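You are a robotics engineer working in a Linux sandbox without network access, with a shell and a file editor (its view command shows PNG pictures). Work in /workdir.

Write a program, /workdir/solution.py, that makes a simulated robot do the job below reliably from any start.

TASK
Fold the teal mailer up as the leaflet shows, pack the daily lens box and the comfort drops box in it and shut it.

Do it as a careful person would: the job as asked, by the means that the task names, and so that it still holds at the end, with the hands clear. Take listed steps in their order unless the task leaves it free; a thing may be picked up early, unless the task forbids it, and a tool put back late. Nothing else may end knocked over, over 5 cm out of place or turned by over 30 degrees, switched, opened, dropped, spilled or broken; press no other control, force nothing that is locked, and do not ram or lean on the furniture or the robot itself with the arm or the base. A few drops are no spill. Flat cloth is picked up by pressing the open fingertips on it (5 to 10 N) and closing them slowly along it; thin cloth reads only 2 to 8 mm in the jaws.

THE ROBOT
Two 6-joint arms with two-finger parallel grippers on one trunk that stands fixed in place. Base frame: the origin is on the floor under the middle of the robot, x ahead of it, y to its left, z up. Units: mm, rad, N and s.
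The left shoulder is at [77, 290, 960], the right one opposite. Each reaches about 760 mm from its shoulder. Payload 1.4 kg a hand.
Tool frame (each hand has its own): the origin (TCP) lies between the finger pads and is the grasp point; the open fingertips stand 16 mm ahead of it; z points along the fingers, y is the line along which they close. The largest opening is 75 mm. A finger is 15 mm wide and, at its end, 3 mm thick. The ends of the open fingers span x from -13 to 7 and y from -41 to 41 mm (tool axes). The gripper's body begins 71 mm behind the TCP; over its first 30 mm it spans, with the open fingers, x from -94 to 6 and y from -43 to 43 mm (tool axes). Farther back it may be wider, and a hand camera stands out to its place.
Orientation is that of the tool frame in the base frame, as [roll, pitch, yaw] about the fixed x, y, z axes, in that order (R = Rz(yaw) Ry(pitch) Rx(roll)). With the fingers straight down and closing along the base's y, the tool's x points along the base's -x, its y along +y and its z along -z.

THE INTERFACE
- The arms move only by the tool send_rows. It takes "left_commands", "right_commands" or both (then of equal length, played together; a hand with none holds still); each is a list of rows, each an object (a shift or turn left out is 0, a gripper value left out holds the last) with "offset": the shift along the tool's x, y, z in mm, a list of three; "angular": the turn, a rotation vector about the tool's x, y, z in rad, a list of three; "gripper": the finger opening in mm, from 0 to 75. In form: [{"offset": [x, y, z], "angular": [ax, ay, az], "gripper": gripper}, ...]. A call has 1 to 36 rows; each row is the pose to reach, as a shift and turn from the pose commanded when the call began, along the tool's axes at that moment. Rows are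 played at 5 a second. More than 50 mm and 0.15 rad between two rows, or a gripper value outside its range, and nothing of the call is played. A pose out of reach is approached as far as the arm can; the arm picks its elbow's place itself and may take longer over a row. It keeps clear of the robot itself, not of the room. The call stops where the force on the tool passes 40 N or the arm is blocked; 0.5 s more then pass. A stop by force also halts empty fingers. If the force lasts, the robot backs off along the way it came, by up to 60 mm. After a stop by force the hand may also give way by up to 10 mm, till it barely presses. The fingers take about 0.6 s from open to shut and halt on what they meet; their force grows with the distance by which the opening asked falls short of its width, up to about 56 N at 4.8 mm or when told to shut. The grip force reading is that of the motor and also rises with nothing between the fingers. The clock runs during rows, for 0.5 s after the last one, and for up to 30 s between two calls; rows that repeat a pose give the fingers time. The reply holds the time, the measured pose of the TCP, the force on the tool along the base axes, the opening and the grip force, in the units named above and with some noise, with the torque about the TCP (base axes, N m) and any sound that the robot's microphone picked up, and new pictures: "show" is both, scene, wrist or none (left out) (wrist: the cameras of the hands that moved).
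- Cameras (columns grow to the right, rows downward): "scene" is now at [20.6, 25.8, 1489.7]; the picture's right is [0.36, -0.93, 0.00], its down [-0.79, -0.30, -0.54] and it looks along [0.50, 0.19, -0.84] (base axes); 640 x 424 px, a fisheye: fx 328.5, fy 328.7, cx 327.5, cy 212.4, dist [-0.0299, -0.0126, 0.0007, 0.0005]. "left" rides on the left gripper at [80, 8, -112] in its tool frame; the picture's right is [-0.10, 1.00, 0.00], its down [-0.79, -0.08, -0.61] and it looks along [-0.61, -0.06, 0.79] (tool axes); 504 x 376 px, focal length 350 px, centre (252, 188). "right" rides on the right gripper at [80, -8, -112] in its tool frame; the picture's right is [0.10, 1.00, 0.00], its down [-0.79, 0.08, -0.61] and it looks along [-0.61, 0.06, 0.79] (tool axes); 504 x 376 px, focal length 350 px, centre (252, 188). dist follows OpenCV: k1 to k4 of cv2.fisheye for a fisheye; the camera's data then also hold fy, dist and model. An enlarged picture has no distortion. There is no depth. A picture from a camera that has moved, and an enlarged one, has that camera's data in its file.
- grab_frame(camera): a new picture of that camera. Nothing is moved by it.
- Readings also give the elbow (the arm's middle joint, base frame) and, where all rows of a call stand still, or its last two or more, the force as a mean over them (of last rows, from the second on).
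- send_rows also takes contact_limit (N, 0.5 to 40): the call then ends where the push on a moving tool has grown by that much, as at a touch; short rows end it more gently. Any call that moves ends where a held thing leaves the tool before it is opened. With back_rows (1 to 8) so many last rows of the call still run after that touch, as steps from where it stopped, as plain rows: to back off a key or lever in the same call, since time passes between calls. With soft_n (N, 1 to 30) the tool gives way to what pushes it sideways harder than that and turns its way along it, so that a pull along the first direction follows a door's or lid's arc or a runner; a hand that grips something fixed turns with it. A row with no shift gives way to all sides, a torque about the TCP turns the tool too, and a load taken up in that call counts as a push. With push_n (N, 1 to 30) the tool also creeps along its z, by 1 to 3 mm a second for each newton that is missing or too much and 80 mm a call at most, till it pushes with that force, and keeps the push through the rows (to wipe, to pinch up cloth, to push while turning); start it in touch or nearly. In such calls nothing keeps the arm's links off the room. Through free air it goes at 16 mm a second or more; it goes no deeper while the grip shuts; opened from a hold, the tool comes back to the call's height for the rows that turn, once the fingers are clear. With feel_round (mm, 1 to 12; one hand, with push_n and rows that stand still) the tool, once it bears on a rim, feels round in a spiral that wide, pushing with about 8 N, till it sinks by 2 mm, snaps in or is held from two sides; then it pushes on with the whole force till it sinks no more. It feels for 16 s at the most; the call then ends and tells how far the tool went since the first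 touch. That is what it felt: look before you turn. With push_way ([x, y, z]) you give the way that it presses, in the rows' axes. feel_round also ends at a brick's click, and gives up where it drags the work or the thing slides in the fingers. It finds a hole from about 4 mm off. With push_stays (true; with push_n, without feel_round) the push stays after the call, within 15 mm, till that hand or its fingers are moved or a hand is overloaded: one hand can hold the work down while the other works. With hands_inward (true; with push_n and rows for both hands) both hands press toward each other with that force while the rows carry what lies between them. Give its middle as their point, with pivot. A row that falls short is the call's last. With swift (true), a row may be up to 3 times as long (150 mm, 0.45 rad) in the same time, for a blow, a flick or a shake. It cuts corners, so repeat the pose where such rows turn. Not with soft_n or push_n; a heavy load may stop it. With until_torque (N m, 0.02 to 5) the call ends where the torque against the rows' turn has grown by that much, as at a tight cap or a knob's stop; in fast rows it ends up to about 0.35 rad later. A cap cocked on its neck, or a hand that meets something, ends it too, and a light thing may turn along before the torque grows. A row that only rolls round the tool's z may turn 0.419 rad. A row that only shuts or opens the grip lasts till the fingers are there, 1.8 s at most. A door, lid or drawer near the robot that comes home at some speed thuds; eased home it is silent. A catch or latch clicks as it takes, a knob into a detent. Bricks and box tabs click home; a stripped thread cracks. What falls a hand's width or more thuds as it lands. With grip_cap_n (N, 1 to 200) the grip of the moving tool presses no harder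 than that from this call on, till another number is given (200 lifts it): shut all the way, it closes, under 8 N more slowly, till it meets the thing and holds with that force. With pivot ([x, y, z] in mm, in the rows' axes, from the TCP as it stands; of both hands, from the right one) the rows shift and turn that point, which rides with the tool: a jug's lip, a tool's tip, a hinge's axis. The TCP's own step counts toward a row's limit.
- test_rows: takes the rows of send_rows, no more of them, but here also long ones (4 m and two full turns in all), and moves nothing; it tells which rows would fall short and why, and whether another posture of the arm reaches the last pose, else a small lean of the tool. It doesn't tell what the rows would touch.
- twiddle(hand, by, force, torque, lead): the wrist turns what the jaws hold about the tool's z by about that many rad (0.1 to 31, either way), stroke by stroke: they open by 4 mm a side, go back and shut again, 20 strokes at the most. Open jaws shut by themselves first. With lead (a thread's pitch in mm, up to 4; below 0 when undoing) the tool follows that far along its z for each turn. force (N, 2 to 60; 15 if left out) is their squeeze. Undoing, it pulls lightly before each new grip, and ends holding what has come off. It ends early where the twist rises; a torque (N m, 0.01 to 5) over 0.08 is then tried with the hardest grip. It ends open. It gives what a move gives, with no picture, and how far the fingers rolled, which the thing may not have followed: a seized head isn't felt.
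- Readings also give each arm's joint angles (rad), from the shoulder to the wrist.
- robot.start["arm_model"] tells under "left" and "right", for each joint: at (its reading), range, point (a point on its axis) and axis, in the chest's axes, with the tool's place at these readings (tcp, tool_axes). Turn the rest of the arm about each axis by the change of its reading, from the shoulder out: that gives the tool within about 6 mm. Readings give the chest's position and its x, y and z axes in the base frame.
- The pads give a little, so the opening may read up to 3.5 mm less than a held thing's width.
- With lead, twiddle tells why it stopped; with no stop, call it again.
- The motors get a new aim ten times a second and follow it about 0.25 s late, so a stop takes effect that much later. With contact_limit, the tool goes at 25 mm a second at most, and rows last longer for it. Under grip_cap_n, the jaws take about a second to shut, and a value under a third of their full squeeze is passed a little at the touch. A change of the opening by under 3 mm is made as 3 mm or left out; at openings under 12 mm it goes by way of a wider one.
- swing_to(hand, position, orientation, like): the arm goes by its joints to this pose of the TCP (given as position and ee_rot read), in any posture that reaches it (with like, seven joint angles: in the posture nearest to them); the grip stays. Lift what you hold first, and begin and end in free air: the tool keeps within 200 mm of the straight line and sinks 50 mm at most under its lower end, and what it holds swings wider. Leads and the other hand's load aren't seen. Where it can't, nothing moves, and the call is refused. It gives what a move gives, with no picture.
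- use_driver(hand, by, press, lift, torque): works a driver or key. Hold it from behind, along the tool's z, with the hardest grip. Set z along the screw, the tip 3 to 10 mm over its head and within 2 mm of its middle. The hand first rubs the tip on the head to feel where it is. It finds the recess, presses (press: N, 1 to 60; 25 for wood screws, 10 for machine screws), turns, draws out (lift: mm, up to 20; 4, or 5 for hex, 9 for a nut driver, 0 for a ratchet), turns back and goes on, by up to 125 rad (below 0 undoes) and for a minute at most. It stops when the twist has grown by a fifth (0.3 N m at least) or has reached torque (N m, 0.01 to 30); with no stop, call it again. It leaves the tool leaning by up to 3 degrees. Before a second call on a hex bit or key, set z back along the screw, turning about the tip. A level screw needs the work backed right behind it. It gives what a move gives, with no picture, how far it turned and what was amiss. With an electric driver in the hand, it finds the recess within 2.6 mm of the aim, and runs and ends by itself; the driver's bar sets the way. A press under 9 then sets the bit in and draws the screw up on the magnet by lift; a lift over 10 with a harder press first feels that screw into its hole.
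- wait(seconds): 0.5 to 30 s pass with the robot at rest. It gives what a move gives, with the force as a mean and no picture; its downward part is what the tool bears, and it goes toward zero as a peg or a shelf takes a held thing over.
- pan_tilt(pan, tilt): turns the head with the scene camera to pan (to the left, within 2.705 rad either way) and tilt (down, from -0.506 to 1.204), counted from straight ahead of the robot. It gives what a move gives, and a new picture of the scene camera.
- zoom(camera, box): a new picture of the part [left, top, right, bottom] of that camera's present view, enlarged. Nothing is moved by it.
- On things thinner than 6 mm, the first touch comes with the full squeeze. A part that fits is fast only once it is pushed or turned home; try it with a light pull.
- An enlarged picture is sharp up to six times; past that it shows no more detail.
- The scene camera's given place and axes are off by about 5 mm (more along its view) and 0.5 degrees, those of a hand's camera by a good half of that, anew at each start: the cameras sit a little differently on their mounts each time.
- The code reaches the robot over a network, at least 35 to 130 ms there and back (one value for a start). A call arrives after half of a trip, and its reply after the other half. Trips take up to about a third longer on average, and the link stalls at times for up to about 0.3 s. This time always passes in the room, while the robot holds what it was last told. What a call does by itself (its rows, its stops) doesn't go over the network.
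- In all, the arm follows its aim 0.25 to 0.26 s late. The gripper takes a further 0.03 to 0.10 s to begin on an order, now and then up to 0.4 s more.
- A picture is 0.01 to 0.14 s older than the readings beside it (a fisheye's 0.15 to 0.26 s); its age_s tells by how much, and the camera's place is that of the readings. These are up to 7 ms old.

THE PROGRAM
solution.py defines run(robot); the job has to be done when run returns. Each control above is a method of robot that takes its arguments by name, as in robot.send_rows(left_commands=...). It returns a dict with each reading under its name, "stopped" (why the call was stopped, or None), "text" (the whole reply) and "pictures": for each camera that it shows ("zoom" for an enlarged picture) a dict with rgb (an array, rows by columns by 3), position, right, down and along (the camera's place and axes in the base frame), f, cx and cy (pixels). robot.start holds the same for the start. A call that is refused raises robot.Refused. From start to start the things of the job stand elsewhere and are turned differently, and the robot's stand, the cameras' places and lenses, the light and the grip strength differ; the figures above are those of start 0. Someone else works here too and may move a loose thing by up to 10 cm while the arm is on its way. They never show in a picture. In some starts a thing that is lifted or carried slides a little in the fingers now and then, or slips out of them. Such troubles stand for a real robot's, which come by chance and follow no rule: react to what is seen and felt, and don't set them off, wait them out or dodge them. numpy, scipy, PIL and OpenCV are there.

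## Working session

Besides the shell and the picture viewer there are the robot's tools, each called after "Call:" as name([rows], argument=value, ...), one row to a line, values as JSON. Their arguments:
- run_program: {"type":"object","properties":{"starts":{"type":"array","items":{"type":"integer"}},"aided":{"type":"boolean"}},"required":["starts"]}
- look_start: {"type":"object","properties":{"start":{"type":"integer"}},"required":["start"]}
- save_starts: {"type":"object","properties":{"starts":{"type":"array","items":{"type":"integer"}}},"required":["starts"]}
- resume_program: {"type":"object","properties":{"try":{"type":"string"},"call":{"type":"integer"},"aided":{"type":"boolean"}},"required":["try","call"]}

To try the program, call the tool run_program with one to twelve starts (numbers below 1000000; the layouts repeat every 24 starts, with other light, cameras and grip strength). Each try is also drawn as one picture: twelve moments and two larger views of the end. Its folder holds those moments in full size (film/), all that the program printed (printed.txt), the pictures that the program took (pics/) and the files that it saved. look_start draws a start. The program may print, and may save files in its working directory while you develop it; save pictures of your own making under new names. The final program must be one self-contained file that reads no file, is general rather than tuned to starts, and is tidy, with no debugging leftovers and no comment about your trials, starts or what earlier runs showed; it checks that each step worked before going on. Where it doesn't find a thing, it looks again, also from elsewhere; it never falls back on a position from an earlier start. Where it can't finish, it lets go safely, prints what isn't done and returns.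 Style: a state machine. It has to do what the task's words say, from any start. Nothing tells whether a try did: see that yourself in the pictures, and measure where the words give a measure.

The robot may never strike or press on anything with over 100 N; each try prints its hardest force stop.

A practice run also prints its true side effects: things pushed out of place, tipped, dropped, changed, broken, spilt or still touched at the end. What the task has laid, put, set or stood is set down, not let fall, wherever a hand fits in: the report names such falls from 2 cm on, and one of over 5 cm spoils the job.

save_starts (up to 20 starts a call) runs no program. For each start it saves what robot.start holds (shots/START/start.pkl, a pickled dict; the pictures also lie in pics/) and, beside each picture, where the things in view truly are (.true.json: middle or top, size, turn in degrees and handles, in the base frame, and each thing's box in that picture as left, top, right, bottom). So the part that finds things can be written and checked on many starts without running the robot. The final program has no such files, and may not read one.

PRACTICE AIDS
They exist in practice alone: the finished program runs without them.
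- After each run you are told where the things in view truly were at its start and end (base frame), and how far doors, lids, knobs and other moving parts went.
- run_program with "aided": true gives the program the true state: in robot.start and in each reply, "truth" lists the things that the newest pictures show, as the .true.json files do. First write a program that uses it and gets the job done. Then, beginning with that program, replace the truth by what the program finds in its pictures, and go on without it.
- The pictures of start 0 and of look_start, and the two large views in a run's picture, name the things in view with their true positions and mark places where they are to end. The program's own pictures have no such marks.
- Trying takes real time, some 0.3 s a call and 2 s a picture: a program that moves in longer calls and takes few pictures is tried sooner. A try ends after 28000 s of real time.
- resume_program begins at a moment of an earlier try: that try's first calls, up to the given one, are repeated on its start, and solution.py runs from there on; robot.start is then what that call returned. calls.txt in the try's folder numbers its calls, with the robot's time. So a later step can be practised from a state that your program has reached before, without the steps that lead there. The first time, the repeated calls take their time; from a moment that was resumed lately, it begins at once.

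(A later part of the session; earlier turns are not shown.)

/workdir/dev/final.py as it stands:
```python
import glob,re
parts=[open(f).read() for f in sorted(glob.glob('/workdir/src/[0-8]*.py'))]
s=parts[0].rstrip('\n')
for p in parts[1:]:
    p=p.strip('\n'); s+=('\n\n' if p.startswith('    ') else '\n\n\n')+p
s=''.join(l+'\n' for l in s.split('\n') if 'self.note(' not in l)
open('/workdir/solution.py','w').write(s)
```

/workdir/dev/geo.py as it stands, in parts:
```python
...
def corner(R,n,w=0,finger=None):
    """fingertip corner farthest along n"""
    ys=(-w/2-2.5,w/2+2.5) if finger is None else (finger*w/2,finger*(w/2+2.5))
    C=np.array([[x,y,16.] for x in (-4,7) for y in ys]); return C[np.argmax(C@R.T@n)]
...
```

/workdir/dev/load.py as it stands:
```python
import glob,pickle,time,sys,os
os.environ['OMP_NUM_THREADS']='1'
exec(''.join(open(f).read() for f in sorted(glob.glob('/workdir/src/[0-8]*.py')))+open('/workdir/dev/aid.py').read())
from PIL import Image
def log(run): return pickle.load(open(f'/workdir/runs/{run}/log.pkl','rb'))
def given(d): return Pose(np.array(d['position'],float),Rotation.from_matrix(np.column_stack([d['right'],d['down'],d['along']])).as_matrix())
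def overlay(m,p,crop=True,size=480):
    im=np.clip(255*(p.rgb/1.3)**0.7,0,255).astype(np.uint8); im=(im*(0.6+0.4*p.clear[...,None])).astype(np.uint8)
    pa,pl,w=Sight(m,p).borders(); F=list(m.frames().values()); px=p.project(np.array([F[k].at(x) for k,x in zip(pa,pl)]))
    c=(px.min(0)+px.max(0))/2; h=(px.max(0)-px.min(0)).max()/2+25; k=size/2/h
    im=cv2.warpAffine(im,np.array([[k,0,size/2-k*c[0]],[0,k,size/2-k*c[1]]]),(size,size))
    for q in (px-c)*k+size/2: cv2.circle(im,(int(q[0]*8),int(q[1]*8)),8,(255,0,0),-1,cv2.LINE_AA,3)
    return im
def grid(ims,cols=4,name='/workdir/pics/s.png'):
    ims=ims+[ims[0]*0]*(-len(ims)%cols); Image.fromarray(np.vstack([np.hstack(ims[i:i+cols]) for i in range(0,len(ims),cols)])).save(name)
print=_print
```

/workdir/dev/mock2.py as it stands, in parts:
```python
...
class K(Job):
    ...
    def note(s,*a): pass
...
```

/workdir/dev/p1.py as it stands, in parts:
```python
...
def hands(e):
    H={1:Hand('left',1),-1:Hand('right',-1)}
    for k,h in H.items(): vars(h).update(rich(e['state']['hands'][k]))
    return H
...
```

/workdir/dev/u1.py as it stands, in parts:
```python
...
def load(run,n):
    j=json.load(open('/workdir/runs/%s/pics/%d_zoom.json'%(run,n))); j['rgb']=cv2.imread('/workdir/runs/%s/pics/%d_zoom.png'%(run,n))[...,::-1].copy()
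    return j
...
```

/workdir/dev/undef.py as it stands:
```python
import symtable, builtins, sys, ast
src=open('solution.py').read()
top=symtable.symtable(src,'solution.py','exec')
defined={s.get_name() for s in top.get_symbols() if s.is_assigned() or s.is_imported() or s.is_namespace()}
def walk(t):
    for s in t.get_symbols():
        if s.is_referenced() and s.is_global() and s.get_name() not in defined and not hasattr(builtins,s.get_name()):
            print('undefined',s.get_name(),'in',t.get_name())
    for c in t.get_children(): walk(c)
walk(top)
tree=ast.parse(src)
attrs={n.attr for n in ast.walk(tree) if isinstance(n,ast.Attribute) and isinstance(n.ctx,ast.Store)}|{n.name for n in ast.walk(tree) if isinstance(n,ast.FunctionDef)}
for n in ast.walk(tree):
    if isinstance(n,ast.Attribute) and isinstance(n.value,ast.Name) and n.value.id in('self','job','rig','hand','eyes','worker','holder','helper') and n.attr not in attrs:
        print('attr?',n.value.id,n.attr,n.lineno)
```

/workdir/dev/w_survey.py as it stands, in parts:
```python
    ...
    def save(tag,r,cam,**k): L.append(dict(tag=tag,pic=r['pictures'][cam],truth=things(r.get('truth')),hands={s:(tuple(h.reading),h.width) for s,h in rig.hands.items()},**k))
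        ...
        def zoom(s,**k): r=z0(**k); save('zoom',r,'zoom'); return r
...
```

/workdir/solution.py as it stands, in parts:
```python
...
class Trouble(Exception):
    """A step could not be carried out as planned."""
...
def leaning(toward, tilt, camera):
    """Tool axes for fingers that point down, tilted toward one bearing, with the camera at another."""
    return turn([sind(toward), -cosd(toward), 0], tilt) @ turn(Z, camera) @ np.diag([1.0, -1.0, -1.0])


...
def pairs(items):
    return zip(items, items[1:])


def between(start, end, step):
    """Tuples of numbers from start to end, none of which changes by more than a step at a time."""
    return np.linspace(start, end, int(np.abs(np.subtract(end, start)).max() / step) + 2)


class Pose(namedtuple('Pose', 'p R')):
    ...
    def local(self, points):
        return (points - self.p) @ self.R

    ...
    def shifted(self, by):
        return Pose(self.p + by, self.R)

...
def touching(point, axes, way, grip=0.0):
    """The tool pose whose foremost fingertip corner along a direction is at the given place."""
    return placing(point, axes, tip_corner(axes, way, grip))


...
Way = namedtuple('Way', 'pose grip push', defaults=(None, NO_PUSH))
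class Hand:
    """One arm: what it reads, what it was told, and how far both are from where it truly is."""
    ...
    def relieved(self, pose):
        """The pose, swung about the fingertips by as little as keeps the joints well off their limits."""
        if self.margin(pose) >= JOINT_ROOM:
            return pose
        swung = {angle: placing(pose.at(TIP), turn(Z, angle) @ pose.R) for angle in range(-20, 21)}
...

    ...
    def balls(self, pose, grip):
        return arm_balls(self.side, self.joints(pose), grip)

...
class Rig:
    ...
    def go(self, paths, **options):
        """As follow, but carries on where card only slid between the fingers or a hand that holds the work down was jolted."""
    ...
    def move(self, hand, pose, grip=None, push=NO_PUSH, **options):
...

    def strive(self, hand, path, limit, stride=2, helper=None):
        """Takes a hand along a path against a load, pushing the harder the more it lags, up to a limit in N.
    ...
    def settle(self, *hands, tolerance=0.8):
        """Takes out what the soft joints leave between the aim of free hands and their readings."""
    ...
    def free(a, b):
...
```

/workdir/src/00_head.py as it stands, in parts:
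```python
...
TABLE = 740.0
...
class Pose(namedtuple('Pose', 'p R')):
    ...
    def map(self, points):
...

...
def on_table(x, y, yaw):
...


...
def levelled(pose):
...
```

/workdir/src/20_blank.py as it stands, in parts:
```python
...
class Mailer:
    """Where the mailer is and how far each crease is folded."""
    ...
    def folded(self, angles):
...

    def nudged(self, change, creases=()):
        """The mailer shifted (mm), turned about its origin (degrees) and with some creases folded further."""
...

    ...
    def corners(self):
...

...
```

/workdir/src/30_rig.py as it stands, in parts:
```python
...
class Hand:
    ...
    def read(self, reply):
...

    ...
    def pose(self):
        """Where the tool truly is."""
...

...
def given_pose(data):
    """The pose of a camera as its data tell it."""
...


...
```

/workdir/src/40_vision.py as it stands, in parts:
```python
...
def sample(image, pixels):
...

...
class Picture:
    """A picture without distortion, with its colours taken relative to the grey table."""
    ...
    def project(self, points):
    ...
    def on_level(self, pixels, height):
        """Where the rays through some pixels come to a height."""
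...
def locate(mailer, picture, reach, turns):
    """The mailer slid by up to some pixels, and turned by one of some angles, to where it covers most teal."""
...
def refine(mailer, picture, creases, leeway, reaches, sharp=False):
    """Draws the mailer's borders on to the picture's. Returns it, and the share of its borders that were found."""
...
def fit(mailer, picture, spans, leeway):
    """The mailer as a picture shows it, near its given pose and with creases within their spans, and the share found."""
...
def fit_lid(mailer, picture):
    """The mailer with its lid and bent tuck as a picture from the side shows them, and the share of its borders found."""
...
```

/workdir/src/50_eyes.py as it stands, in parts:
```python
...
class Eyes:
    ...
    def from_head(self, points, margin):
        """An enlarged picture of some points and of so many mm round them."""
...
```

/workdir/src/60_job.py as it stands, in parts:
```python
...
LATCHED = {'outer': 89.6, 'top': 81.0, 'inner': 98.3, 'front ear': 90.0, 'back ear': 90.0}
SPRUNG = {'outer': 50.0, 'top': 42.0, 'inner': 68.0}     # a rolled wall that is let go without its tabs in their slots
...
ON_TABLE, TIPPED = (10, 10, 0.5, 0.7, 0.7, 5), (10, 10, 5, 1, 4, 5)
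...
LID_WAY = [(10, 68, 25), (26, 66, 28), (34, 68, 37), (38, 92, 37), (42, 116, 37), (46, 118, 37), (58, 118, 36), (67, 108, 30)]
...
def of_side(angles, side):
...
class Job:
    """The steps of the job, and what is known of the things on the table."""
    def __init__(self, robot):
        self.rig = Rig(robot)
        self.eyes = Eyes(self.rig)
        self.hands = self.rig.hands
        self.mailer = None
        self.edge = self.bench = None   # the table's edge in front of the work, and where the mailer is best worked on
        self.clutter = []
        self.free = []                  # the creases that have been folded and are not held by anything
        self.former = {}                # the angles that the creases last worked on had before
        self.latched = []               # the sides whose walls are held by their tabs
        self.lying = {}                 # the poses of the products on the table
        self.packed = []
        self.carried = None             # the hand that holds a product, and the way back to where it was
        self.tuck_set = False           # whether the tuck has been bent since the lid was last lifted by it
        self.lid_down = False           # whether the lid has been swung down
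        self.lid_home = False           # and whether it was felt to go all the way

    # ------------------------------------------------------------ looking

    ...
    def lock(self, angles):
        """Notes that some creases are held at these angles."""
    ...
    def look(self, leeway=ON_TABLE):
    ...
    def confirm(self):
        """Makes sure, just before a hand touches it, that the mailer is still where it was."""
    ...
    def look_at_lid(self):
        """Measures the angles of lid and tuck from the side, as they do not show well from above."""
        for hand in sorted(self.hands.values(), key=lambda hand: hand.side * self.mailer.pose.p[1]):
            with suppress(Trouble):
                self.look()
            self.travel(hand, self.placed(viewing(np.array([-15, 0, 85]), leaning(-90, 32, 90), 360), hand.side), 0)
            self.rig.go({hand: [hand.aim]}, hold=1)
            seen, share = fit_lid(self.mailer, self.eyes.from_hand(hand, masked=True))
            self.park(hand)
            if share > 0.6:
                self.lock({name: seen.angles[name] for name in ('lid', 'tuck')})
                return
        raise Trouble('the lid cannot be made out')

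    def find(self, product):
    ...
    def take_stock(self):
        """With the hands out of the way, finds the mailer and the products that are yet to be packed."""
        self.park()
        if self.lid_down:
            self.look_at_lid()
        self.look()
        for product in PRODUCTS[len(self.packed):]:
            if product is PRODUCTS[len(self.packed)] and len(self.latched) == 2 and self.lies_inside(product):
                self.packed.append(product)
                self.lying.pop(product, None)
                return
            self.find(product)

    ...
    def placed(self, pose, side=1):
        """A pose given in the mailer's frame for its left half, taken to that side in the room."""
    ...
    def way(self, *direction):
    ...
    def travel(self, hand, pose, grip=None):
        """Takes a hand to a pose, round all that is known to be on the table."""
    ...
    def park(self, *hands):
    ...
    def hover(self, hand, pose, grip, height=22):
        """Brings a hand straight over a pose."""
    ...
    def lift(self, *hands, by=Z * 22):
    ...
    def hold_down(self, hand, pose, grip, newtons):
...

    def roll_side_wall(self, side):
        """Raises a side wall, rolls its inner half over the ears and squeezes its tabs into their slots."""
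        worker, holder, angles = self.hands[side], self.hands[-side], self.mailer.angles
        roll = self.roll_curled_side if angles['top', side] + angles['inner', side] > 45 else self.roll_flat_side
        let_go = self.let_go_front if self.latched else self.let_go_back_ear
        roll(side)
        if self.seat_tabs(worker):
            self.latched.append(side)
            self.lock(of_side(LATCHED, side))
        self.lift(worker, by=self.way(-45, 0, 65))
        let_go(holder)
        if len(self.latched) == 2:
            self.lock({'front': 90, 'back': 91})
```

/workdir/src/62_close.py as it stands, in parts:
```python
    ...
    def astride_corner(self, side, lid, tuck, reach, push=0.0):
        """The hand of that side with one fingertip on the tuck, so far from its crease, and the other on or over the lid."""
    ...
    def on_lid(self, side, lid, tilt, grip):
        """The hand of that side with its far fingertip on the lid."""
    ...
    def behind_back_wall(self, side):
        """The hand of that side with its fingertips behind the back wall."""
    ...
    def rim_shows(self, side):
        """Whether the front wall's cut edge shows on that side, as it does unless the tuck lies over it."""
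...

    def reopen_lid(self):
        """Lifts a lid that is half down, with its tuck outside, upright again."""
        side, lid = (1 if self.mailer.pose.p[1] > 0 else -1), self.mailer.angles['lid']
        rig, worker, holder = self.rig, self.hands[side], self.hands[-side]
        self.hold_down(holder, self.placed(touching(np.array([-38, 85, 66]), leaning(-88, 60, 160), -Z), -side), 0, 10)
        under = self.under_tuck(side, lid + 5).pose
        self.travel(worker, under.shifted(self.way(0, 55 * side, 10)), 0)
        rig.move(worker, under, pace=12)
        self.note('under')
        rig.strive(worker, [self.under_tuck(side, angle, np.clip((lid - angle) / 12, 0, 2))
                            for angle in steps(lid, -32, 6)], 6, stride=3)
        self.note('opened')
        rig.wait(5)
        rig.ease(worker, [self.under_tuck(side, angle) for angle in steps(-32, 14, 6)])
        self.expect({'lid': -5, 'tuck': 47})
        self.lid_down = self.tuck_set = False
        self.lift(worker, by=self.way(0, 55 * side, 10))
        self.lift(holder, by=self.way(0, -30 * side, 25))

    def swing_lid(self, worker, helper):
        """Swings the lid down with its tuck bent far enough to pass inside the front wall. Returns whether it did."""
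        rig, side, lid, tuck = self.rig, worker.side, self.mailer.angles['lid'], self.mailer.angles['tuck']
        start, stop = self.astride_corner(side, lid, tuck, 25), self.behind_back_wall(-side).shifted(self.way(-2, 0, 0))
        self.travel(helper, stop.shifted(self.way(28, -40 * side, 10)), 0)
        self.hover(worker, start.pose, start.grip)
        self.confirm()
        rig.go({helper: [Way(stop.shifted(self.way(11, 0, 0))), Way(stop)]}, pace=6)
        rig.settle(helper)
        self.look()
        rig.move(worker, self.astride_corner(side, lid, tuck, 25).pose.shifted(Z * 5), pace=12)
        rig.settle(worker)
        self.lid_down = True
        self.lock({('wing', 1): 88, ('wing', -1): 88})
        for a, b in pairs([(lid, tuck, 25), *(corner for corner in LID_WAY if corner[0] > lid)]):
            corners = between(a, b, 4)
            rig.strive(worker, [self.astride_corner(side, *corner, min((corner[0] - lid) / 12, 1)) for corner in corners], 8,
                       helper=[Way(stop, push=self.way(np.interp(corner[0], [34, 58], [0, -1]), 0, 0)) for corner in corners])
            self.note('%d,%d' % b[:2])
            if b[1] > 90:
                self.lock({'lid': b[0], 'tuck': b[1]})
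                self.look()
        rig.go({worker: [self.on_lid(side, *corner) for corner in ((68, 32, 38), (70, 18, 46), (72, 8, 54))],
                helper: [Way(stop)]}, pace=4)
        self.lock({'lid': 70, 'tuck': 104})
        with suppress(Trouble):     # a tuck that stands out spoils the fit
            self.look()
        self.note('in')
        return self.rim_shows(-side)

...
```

View /workdir/pics/a.png

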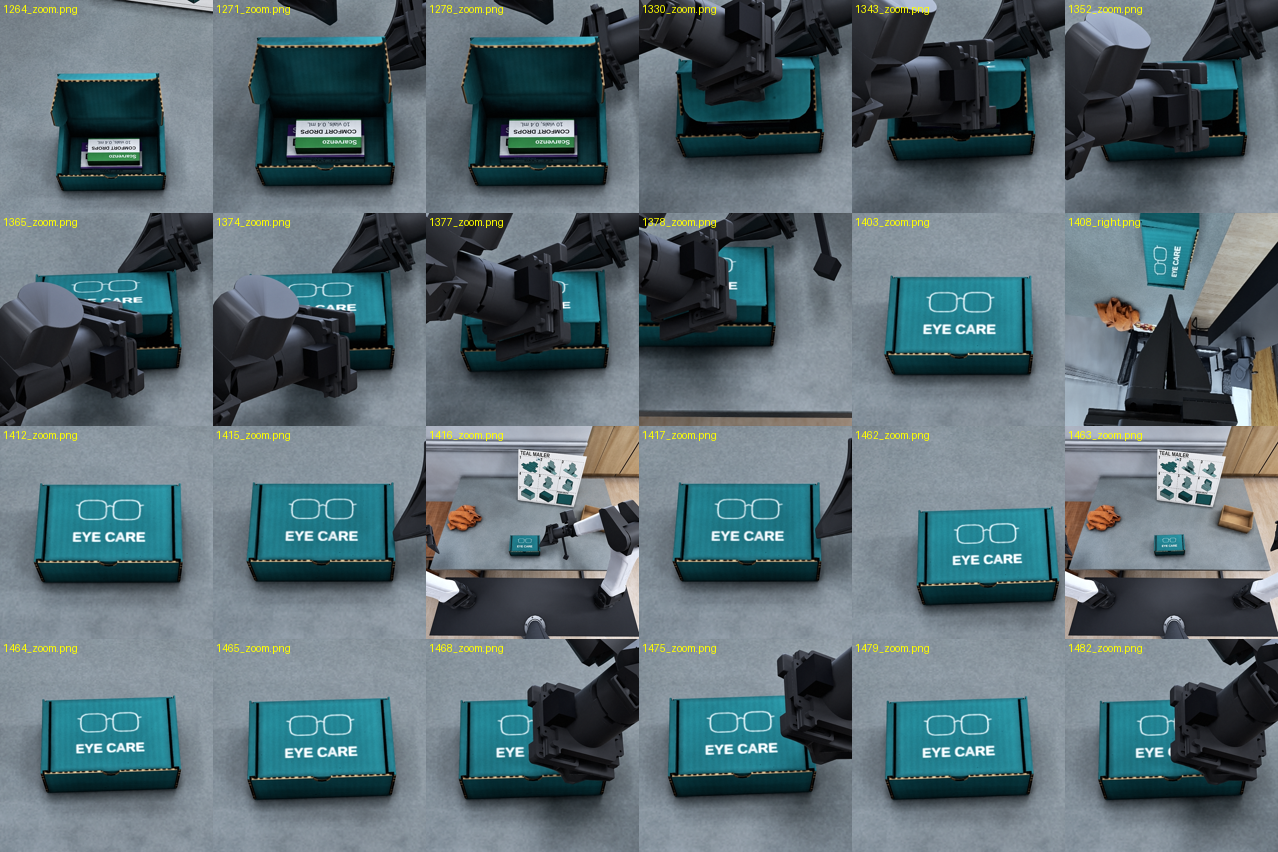

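View /workdir/pics/b.png

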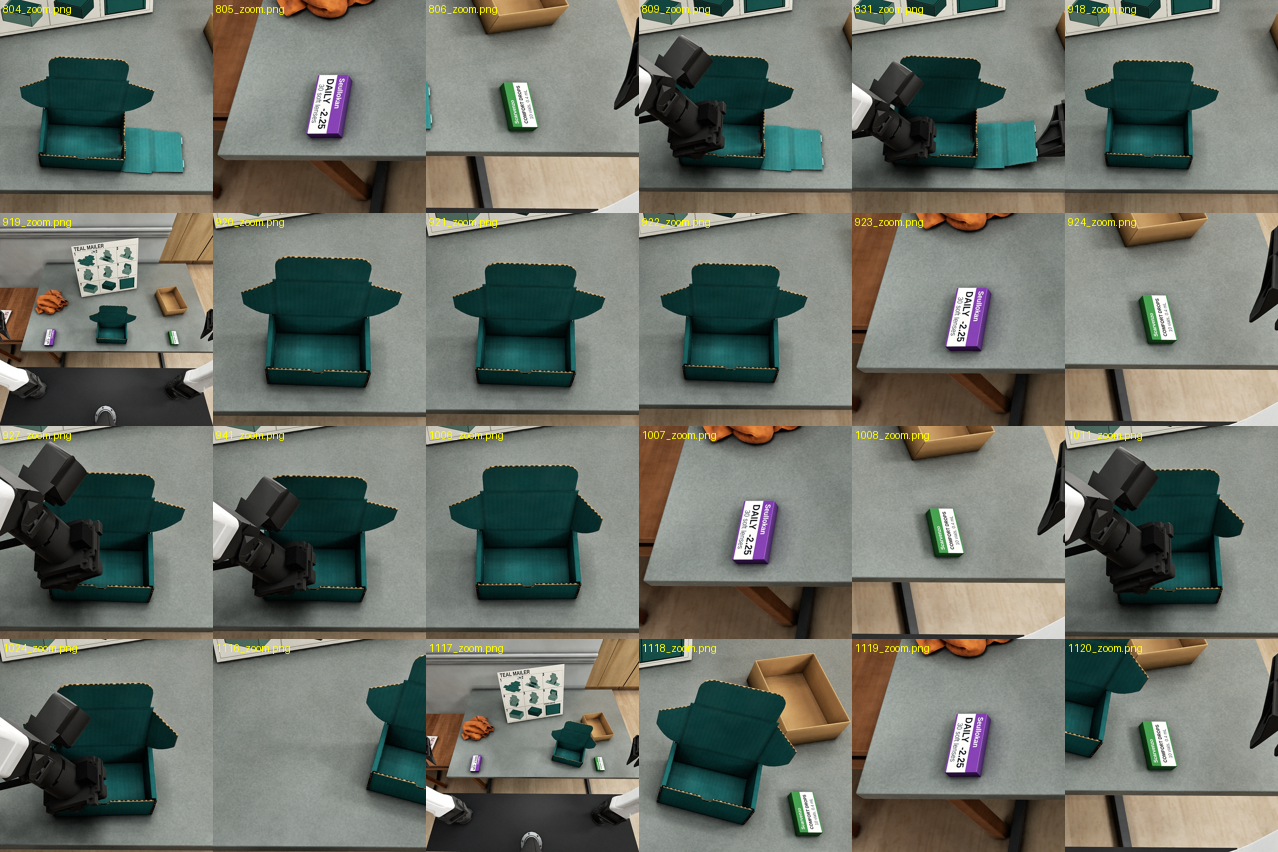

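View /workdir/pics/c.png

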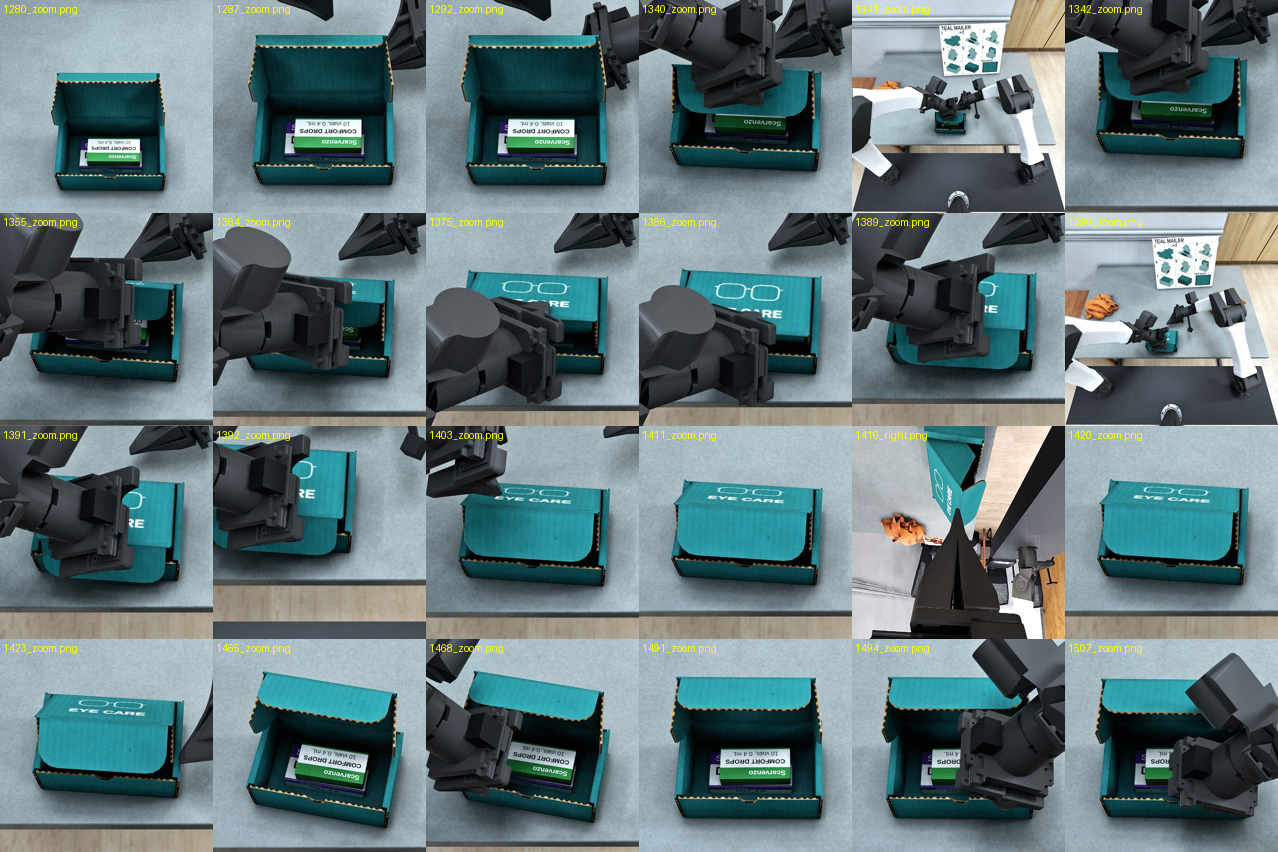

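```bash
cd /workdir && cat > /tmp/t.py <<'E'
import json,glob
exec(open('/workdir/dev/load.py').read())
def P(f):
    d=json.load(open(f[:-4]+'.json')); d['rgb']=np.array(Image.open(f).convert('RGB')); return Picture(d,given_pose(d))
shut={'front':90,'back':91,'lid':91,'tuck':88,('wing',1):88,('wing',-1):88,**of_side(LATCHED,1),**of_side(LATCHED,-1)}
p=P('runs/088_start41/pics/1408_right.png')
h=P('runs/088_start41/pics/1403_zoom.png')
m=locate(Mailer(on_table(400,45,0),shut),h,100,(-6,-3,0,3,6)); m,s=fit(m,h,{},(20,20,8,.7,.7,10)); print('41 head',m.pose.p.round(),s)
m=Mailer(levelled(m.pose),shut); m=locate(m,p,72,(-3,0,3)); m,s=refine(m,p,[],(25,25,20,4,4,4),(16,10,6,4)); print(s)
for d in ([0,0,0],[4,0,0],[-4,0,0],[0,0,4],[0,0,-4]):
    r,s=fit_lid(m.nudged(np.array([*d,0,0,0.])),p); print(d,round(r.angles['lid'],1),round(r.angles['tuck'],1),round(s,2))
def beside(m,p,side):
    pts=m.pose.map(np.array([[(u,v*side,60) for u in range(-35,26,5)] for v in range(98,114,3)],float))
    return sample(p.teal,p.project(pts)).mean()
base={'front':90,'back':90,'lid':0,**of_side(LATCHED,1),**of_side(LATCHED,-1)}
for n in (804,918,920,1006,1251):
    h=P(f'runs/088_start43/pics/{n}_zoom.png')
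    m=locate(Mailer(on_table(385,-35,0),base),h,100,(-6,-3,0,3,6)); m,s=fit(m,h,{'lid':(-20,20)},(20,20,8,.7,.7,10))
    print(n,m.pose.p.round(),round(s,2),[round(float(beside(m,h,k)),2) for k in (1,-1)])
ims=[Image.open(f'runs/088_start36/pics/{n}_zoom.png').convert('RGB').resize((426,426)) for n in (1292,1340,1411,1563,1612,1665)]
Image.fromarray(np.vstack([np.hstack(ims[:3]),np.hstack(ims[3:])])).save('pics/d.png')
E
timeout 100 python3 /tmp/t.py; grep -rh "^heard\|click" runs/073_start12/log.txt 2>/dev/null | head -5
```

```text
41 head [393.  56. 736.] 0.8687782805429864
0.8931297709923665
[0, 0, 0] 84.3 82.2 0.93
[4, 0, 0] 84.4 82.0 0.93
[-4, 0, 0] 84.3 81.9 0.93
[0, 0, 4] 84.5 82.1 0.93
[0, 0, -4] 84.4 82.2 0.93
804 [398. -47. 737.] 0.7 [-0.87, 0.81]
918 [398. -45. 738.] 0.87 [-0.86, -0.91]
920 [398. -45. 738.] 0.86 [-0.88, -0.93]
1006 [403. -43. 738.] 0.75 [-0.87, -0.92]
1251 [394. -47. 738.] 0.76 [-0.86, -0.92]
  SOUND ['heard: click, click']
  SOUND ['heard: click, click']
```

View /workdir/pics/d.png

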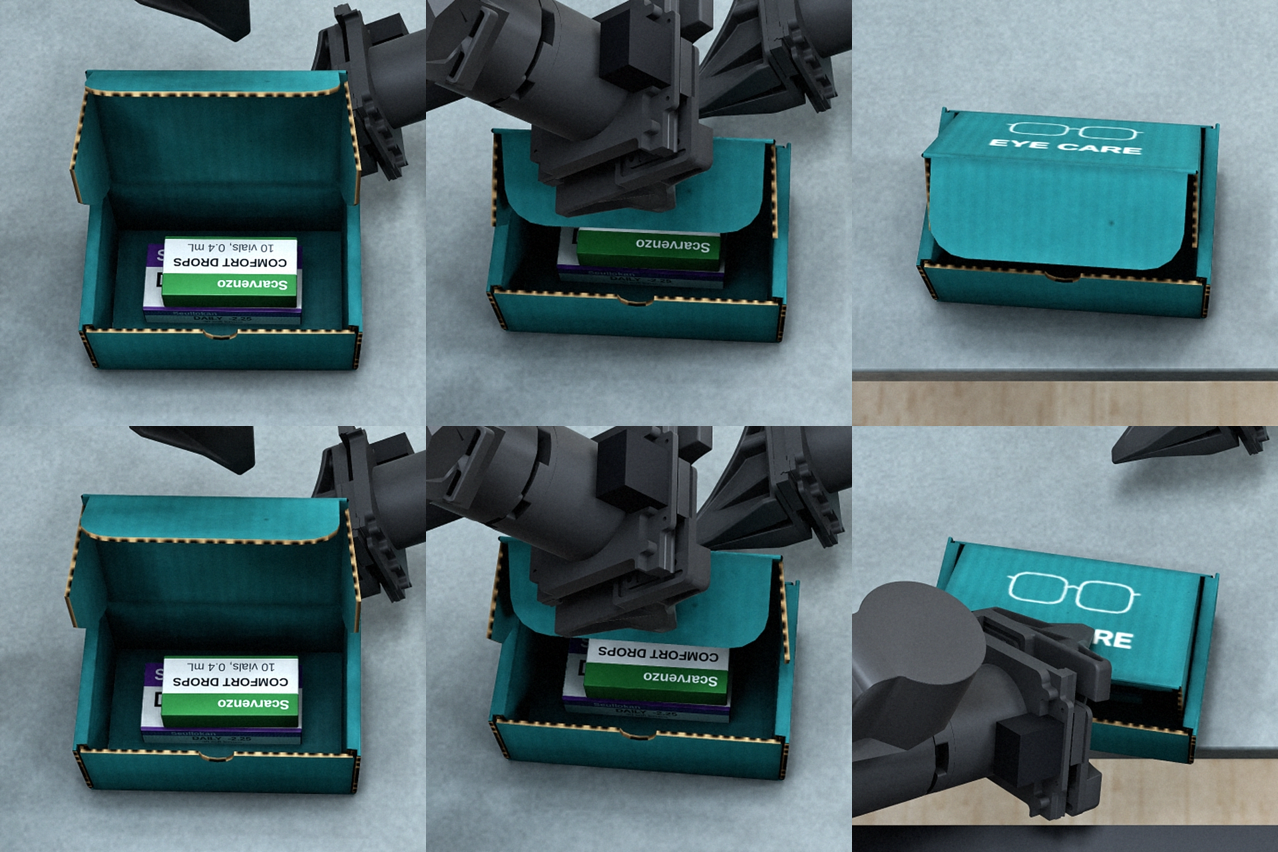

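```bash
cd /workdir && python3 - <<'E'
def sub(f,a,b):
    s=open(f).read(); assert s.count(a)==1,(f,a,s.count(a)); open(f,'w').write(s.replace(a,b))
J,C='src/60_job.py','src/62_close.py'
sub(J,"""                self.lock({name: seen.angles[name] for name in ('lid', 'tuck')})
""","""                self.lock({name: seen.angles[name] for name in ('lid', 'tuck')})
                if self.lid_home and seen.angles['lid'] > 70 and self.rim_shows(hand.side):     # the front wall hides the tuck
                    self.lock({'tuck': 179 - seen.angles['lid']})
""")
sub(J,"""        self.park()
        if self.lid_down:
""","""        self.park()
        for side in self.hands:     # a tab's click may go unheard
            if side not in self.latched and self.mailer.angles['top', side] > 20 and self.stays_rolled(side):
                self.latch(side)
        if self.lid_down:
""")
sub(J,"""    def roll_side_wall(self, side):
""",'''    def stays_rolled(self, side):
        """Whether a side wall is seen to stay rolled in by itself, as it does only with its tabs in their slots."""
        picture = self.eyes.from_head(self.mailer.corners(), 35)
        seen, share = fit(self.mailer.folded(of_side(LATCHED, side)), picture, {}, ON_TABLE)
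        beside = seen.pose.map(np.array([[(u, v * side, 60) for u in range(-35, 26, 5)] for v in range(98, 114, 3)]))
        return share > 0.65 and sample(picture.teal, picture.project(beside)).mean() < -0.6

    def latch(self, side):
        """Notes that a side wall is held by its tabs."""
        self.latched.append(side)
        self.rig.clicks = 2 * len(self.latched)
        self.lock(of_side(LATCHED, side))
        if len(self.latched) == 2:
            self.lock({'front': 90, 'back': 91})

    def roll_side_wall(self, side):
''')
sub(J,"""            self.latched.append(side)
            self.lock(of_side(LATCHED, side))
        self.lift(worker, by=self.way(-45, 0, 65))
        let_go(holder)
        if len(self.latched) == 2:
            self.lock({'front': 90, 'back': 91})
""","""            self.latch(side)
        self.lift(worker, by=self.way(-45, 0, 65))
        let_go(holder)
""")
sub(C,"self.lid_down = self.tuck_set = False","self.lid_down = self.lid_home = self.tuck_set = False")
E
cat > /tmp/w.py <<'E'
import json,glob,sys
exec(open('/workdir/dev/load.py').read())
from multiprocessing import Pool
cv2.setNumThreads(1)
def P(f):
    d=json.load(open(f[:-4]+'.json')); d['rgb']=np.array(Image.open(f).convert('RGB')); return Picture(d,given_pose(d))
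n=lambda s:int(s.split('/')[-1].split('_')[0])
base={'front':90,'back':91,'lid':-3,'tuck':55,('wing',1):82,('wing',-1):82,**of_side(LATCHED,1),**of_side(LATCHED,-1)}
def one(a):
    run,k=a
    f=sorted(glob.glob(f'runs/{run}/pics/*zoom.png'),key=n)
    if k is None:
        i=max(i for i in range(len(f)-1) if n(f[i+1])-n(f[i])>40); x=f[i-2]
    else: x=f'runs/{run}/pics/{k}_zoom.png'
    h=P(x); c=h.on_level(h.centre[None],TABLE+80)[0]
    m=locate(Mailer(on_table(c[0],c[1],0),base),h,120,(-6,-3,0,3,6))
    m,s=fit(m,h,{'lid':(-15,10),'tuck':(35,80),('wing',1):(62,100),('wing',-1):(62,100)},(20,20,8,.7,.7,10))
    return run,n(x),round(s,2),[round(float(m.angles[k])) for k in ('lid','tuck',('wing',1),('wing',-1))]
jobs=[('088_start36',1280),('088_start36',1553),('088_start41',1264),('087_start26',1264)]+[(r.split('/')[1],None) for r in sorted(glob.glob('runs/08[678]_start*')) if r[-2:] not in ('36','41','26','43')]
with Pool(4) as p:
    for r in p.map(one,jobs): print(*r)
E
timeout 100 python3 /tmp/w.py
```

```text
088_start36 1280 0.94 [-11, 57, 82, 82]
088_start36 1553 0.92 [-8, 64, 81, 82]
088_start41 1264 0.93 [-12, 56, 79, 84]
087_start26 1264 0.91 [-11, 56, 84, 85]
086_start24 1256 0.93 [-9, 56, 82, 80]
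086_start27 1291 0.93 [-11, 57, 83, 82]
086_start30 1220 0.93 [-10, 56, 81, 82]
086_start33 1326 0.91 [-12, 56, 83, 81]
087_start25 1240 0.9 [-10, 44, 83, 85]
087_start28 1300 0.91 [-11, 58, 86, 86]
087_start29 1273 0.77 [-5, 57, 81, 81]
087_start31 1255 0.91 [-10, 57, 81, 82]
087_start32 1282 0.92 [-12, 58, 84, 82]
087_start34 1259 0.93 [-11, 57, 82, 81]
087_start35 1300 0.91 [-10, 56, 86, 86]
088_start37 1285 0.94 [-11, 56, 82, 82]
088_start38 1330 0.94 [-11, 58, 82, 82]
088_start39 1267 0.87 [-10, 58, 82, 82]
088_start40 1269 0.93 [-12, 58, 81, 82]
088_start44 1255 0.89 [-10, 57, 84, 83]
```

```bash
cd /workdir && python3 - <<'E'
def sub(f,a,b):
    s=open(f).read(); assert s.count(a)==1,(f,a,s.count(a)); open(f,'w').write(s.replace(a,b))
J,C='src/60_job.py','src/62_close.py'
sub(J,"""        self.lid_home = False           # and whether it was felt to go all the way
""","""        self.lid_home = False           # and whether it was felt to go all the way
        self.slippery = False           # whether the mailer has been seen to slide while its lid was swung
""")
sub(C,"""    def reopen_lid(self):
""",'''    def hold_side_wall(self, hand):
        """Holds the mailer down by the top of a side wall, which leaves the lid free."""
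        self.hold_down(hand, self.placed(touching(np.array([-38, 85, 66]), leaning(-88, 60, 160), -Z), hand.side), 0, 10)

    def reopen_lid(self):
''')
sub(C,"""        self.hold_down(holder, self.placed(touching(np.array([-38, 85, 66]), leaning(-88, 60, 160), -Z), -side), 0, 10)
""","""        self.hold_side_wall(holder)
""")
s=open(C).read()
a=s.index("    def swing_lid("); b=s.index("        self.lock({'lid': 70, 'tuck': 104})")
s=s[:a]+'''    def check_slide(self, first):
        """Finds the mailer again, which must not have slid far toward the robot from where it first was."""
        self.look()
        if first.local(self.mailer.pose.p)[0] < -45:
            self.slippery = True
            raise Trouble('the mailer slides along with its lid')

    def swing_lid(self, worker, helper):
        """Swings the lid down with its tuck bent far enough to pass inside the front wall. Returns whether it did.

        The helper stands behind the mailer, or holds it down if it has been seen to slide.
        """
        rig, side, lid, tuck = self.rig, worker.side, self.mailer.angles['lid'], self.mailer.angles['tuck']
        start, stop = self.astride_corner(side, lid, tuck, 25), self.behind_back_wall(-side).shifted(self.way(-2, 0, 0))
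        if self.slippery:
            self.hold_side_wall(helper)
            self.hover(worker, start.pose, start.grip)
        else:
            self.travel(helper, stop.shifted(self.way(28, -40 * side, 10)), 0)
            self.hover(worker, start.pose, start.grip)
            self.confirm()
            rig.go({helper: [Way(stop.shifted(self.way(11, 0, 0))), Way(stop)]}, pace=6)
            rig.settle(helper)
        self.look()
        rig.move(worker, self.astride_corner(side, lid, tuck, 25).pose.shifted(Z * 5), pace=12)
        rig.settle(worker)
        self.lid_down, first = True, self.mailer.pose
        self.lock({('wing', 1): 88, ('wing', -1): 88})
        for a, b in pairs([(lid, tuck, 25), *(corner for corner in LID_WAY if corner[0] > lid)]):
            corners = between(a, b, 4)
            backing = [Way(stop, push=self.way(np.interp(corner[0], [34, 58], [0, -1]), 0, 0)) for corner in corners]
            rig.strive(worker, [self.astride_corner(side, *corner, min((corner[0] - lid) / 12, 1)) for corner in corners], 8,
                       helper=None if self.slippery else backing)
            self.note('%d,%d' % b[:2])
            if b[1] > 90 and not self.slippery:
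                self.lock({'lid': b[0], 'tuck': b[1]})
                self.check_slide(first)
        rig.go({worker: [self.on_lid(side, *corner) for corner in ((68, 32, 38), (70, 18, 46), (72, 8, 54))],
                helper: [helper.aim if self.slippery else Way(stop)]}, pace=4)
'''+s[b:]
open(C,'w').write(s)
E
python3 dev/final.py && python3 dev/undef.py | grep -v -E "self (p|R) " ; cat > /tmp/c.py <<'E'
import json,glob
exec(open('/workdir/solution.py').read())
from PIL import Image
j=Job.__new__(Job); hands={1:Hand('left',1),-1:Hand('right',-1)}
for side,y in ((1,50),(1,5),(-1,-50)):
    j.mailer=Mailer(on_table(385,y,0))
    hold=j.placed(touching(np.array([-38,85,66]),leaning(-88,60,160),-Z),-side)
    c,r=hands[-side].balls(hands[-side].relieved(hold),0); out=[]
    for w in [j.astride_corner(side,*k) for k in [(-10,57,25)]+LID_WAY]+[j.on_lid(side,*k) for k in ((68,32,38),(72,8,54),(92,8,54))]:
        c2,r2=hands[side].balls(hands[side].relieved(w.pose),w.grip)
        out.append(round((np.linalg.norm(c[:,None]-c2,axis=2)-r[:,None]-r2).min()))
    print(side,y,out)
def P(f):
    d=json.load(open(f[:-4]+'.json')); d['rgb']=np.array(Image.open(f).convert('RGB')); return Picture(d,given_pose(d))
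class E:
    def from_head(s,*a): return s.p
j.eyes=E(); j.rig=E(); j.latched=[1]; j.free=[]; j.former={}
for n in (804,918,1251):
    j.eyes.p=P(f'runs/088_start43/pics/{n}_zoom.png')
    j.mailer=Mailer(on_table(398,-45,0),{'front':90,'back':90,'lid':5,**of_side(LATCHED,1),**of_side(SPRUNG,-1),('front ear',-1):85,('back ear',-1):85})
    print(n,j.stays_rolled(-1))
j.latch(-1); print(j.latched,j.rig.clicks)
j.eyes.p=P('runs/088_start41/pics/1403_zoom.png'); j.mailer=Mailer(on_table(393,56,0),{**j.mailer.angles,'lid':91,'tuck':88,('wing',1):88,('wing',-1):88})
j.mailer=fit(j.mailer,j.eyes.p,{},(20,20,8,.7,.7,10))[0]; print('rim',j.rim_shows(1),j.rim_shows(-1))
E
timeout 60 python3 /tmp/c.py; diff <(cat backup/solution_084.py) solution.py | grep -c '^[<>]'; cp solution.py backup/solution_089.py; tar czf backup/src_089.tgz src
```

```text
1 50 [109, 104, 98, 91, 78, 69, 65, 60, 60, 62, 64, 59]
1 5 [109, 104, 98, 91, 78, 69, 65, 60, 60, 62, 64, 59]
-1 -50 [109, 104, 98, 91, 78, 69, 65, 60, 60, 62, 64, 59]
804 False
918 True
1251 True
[1, -1] 4
rim True True
71
```

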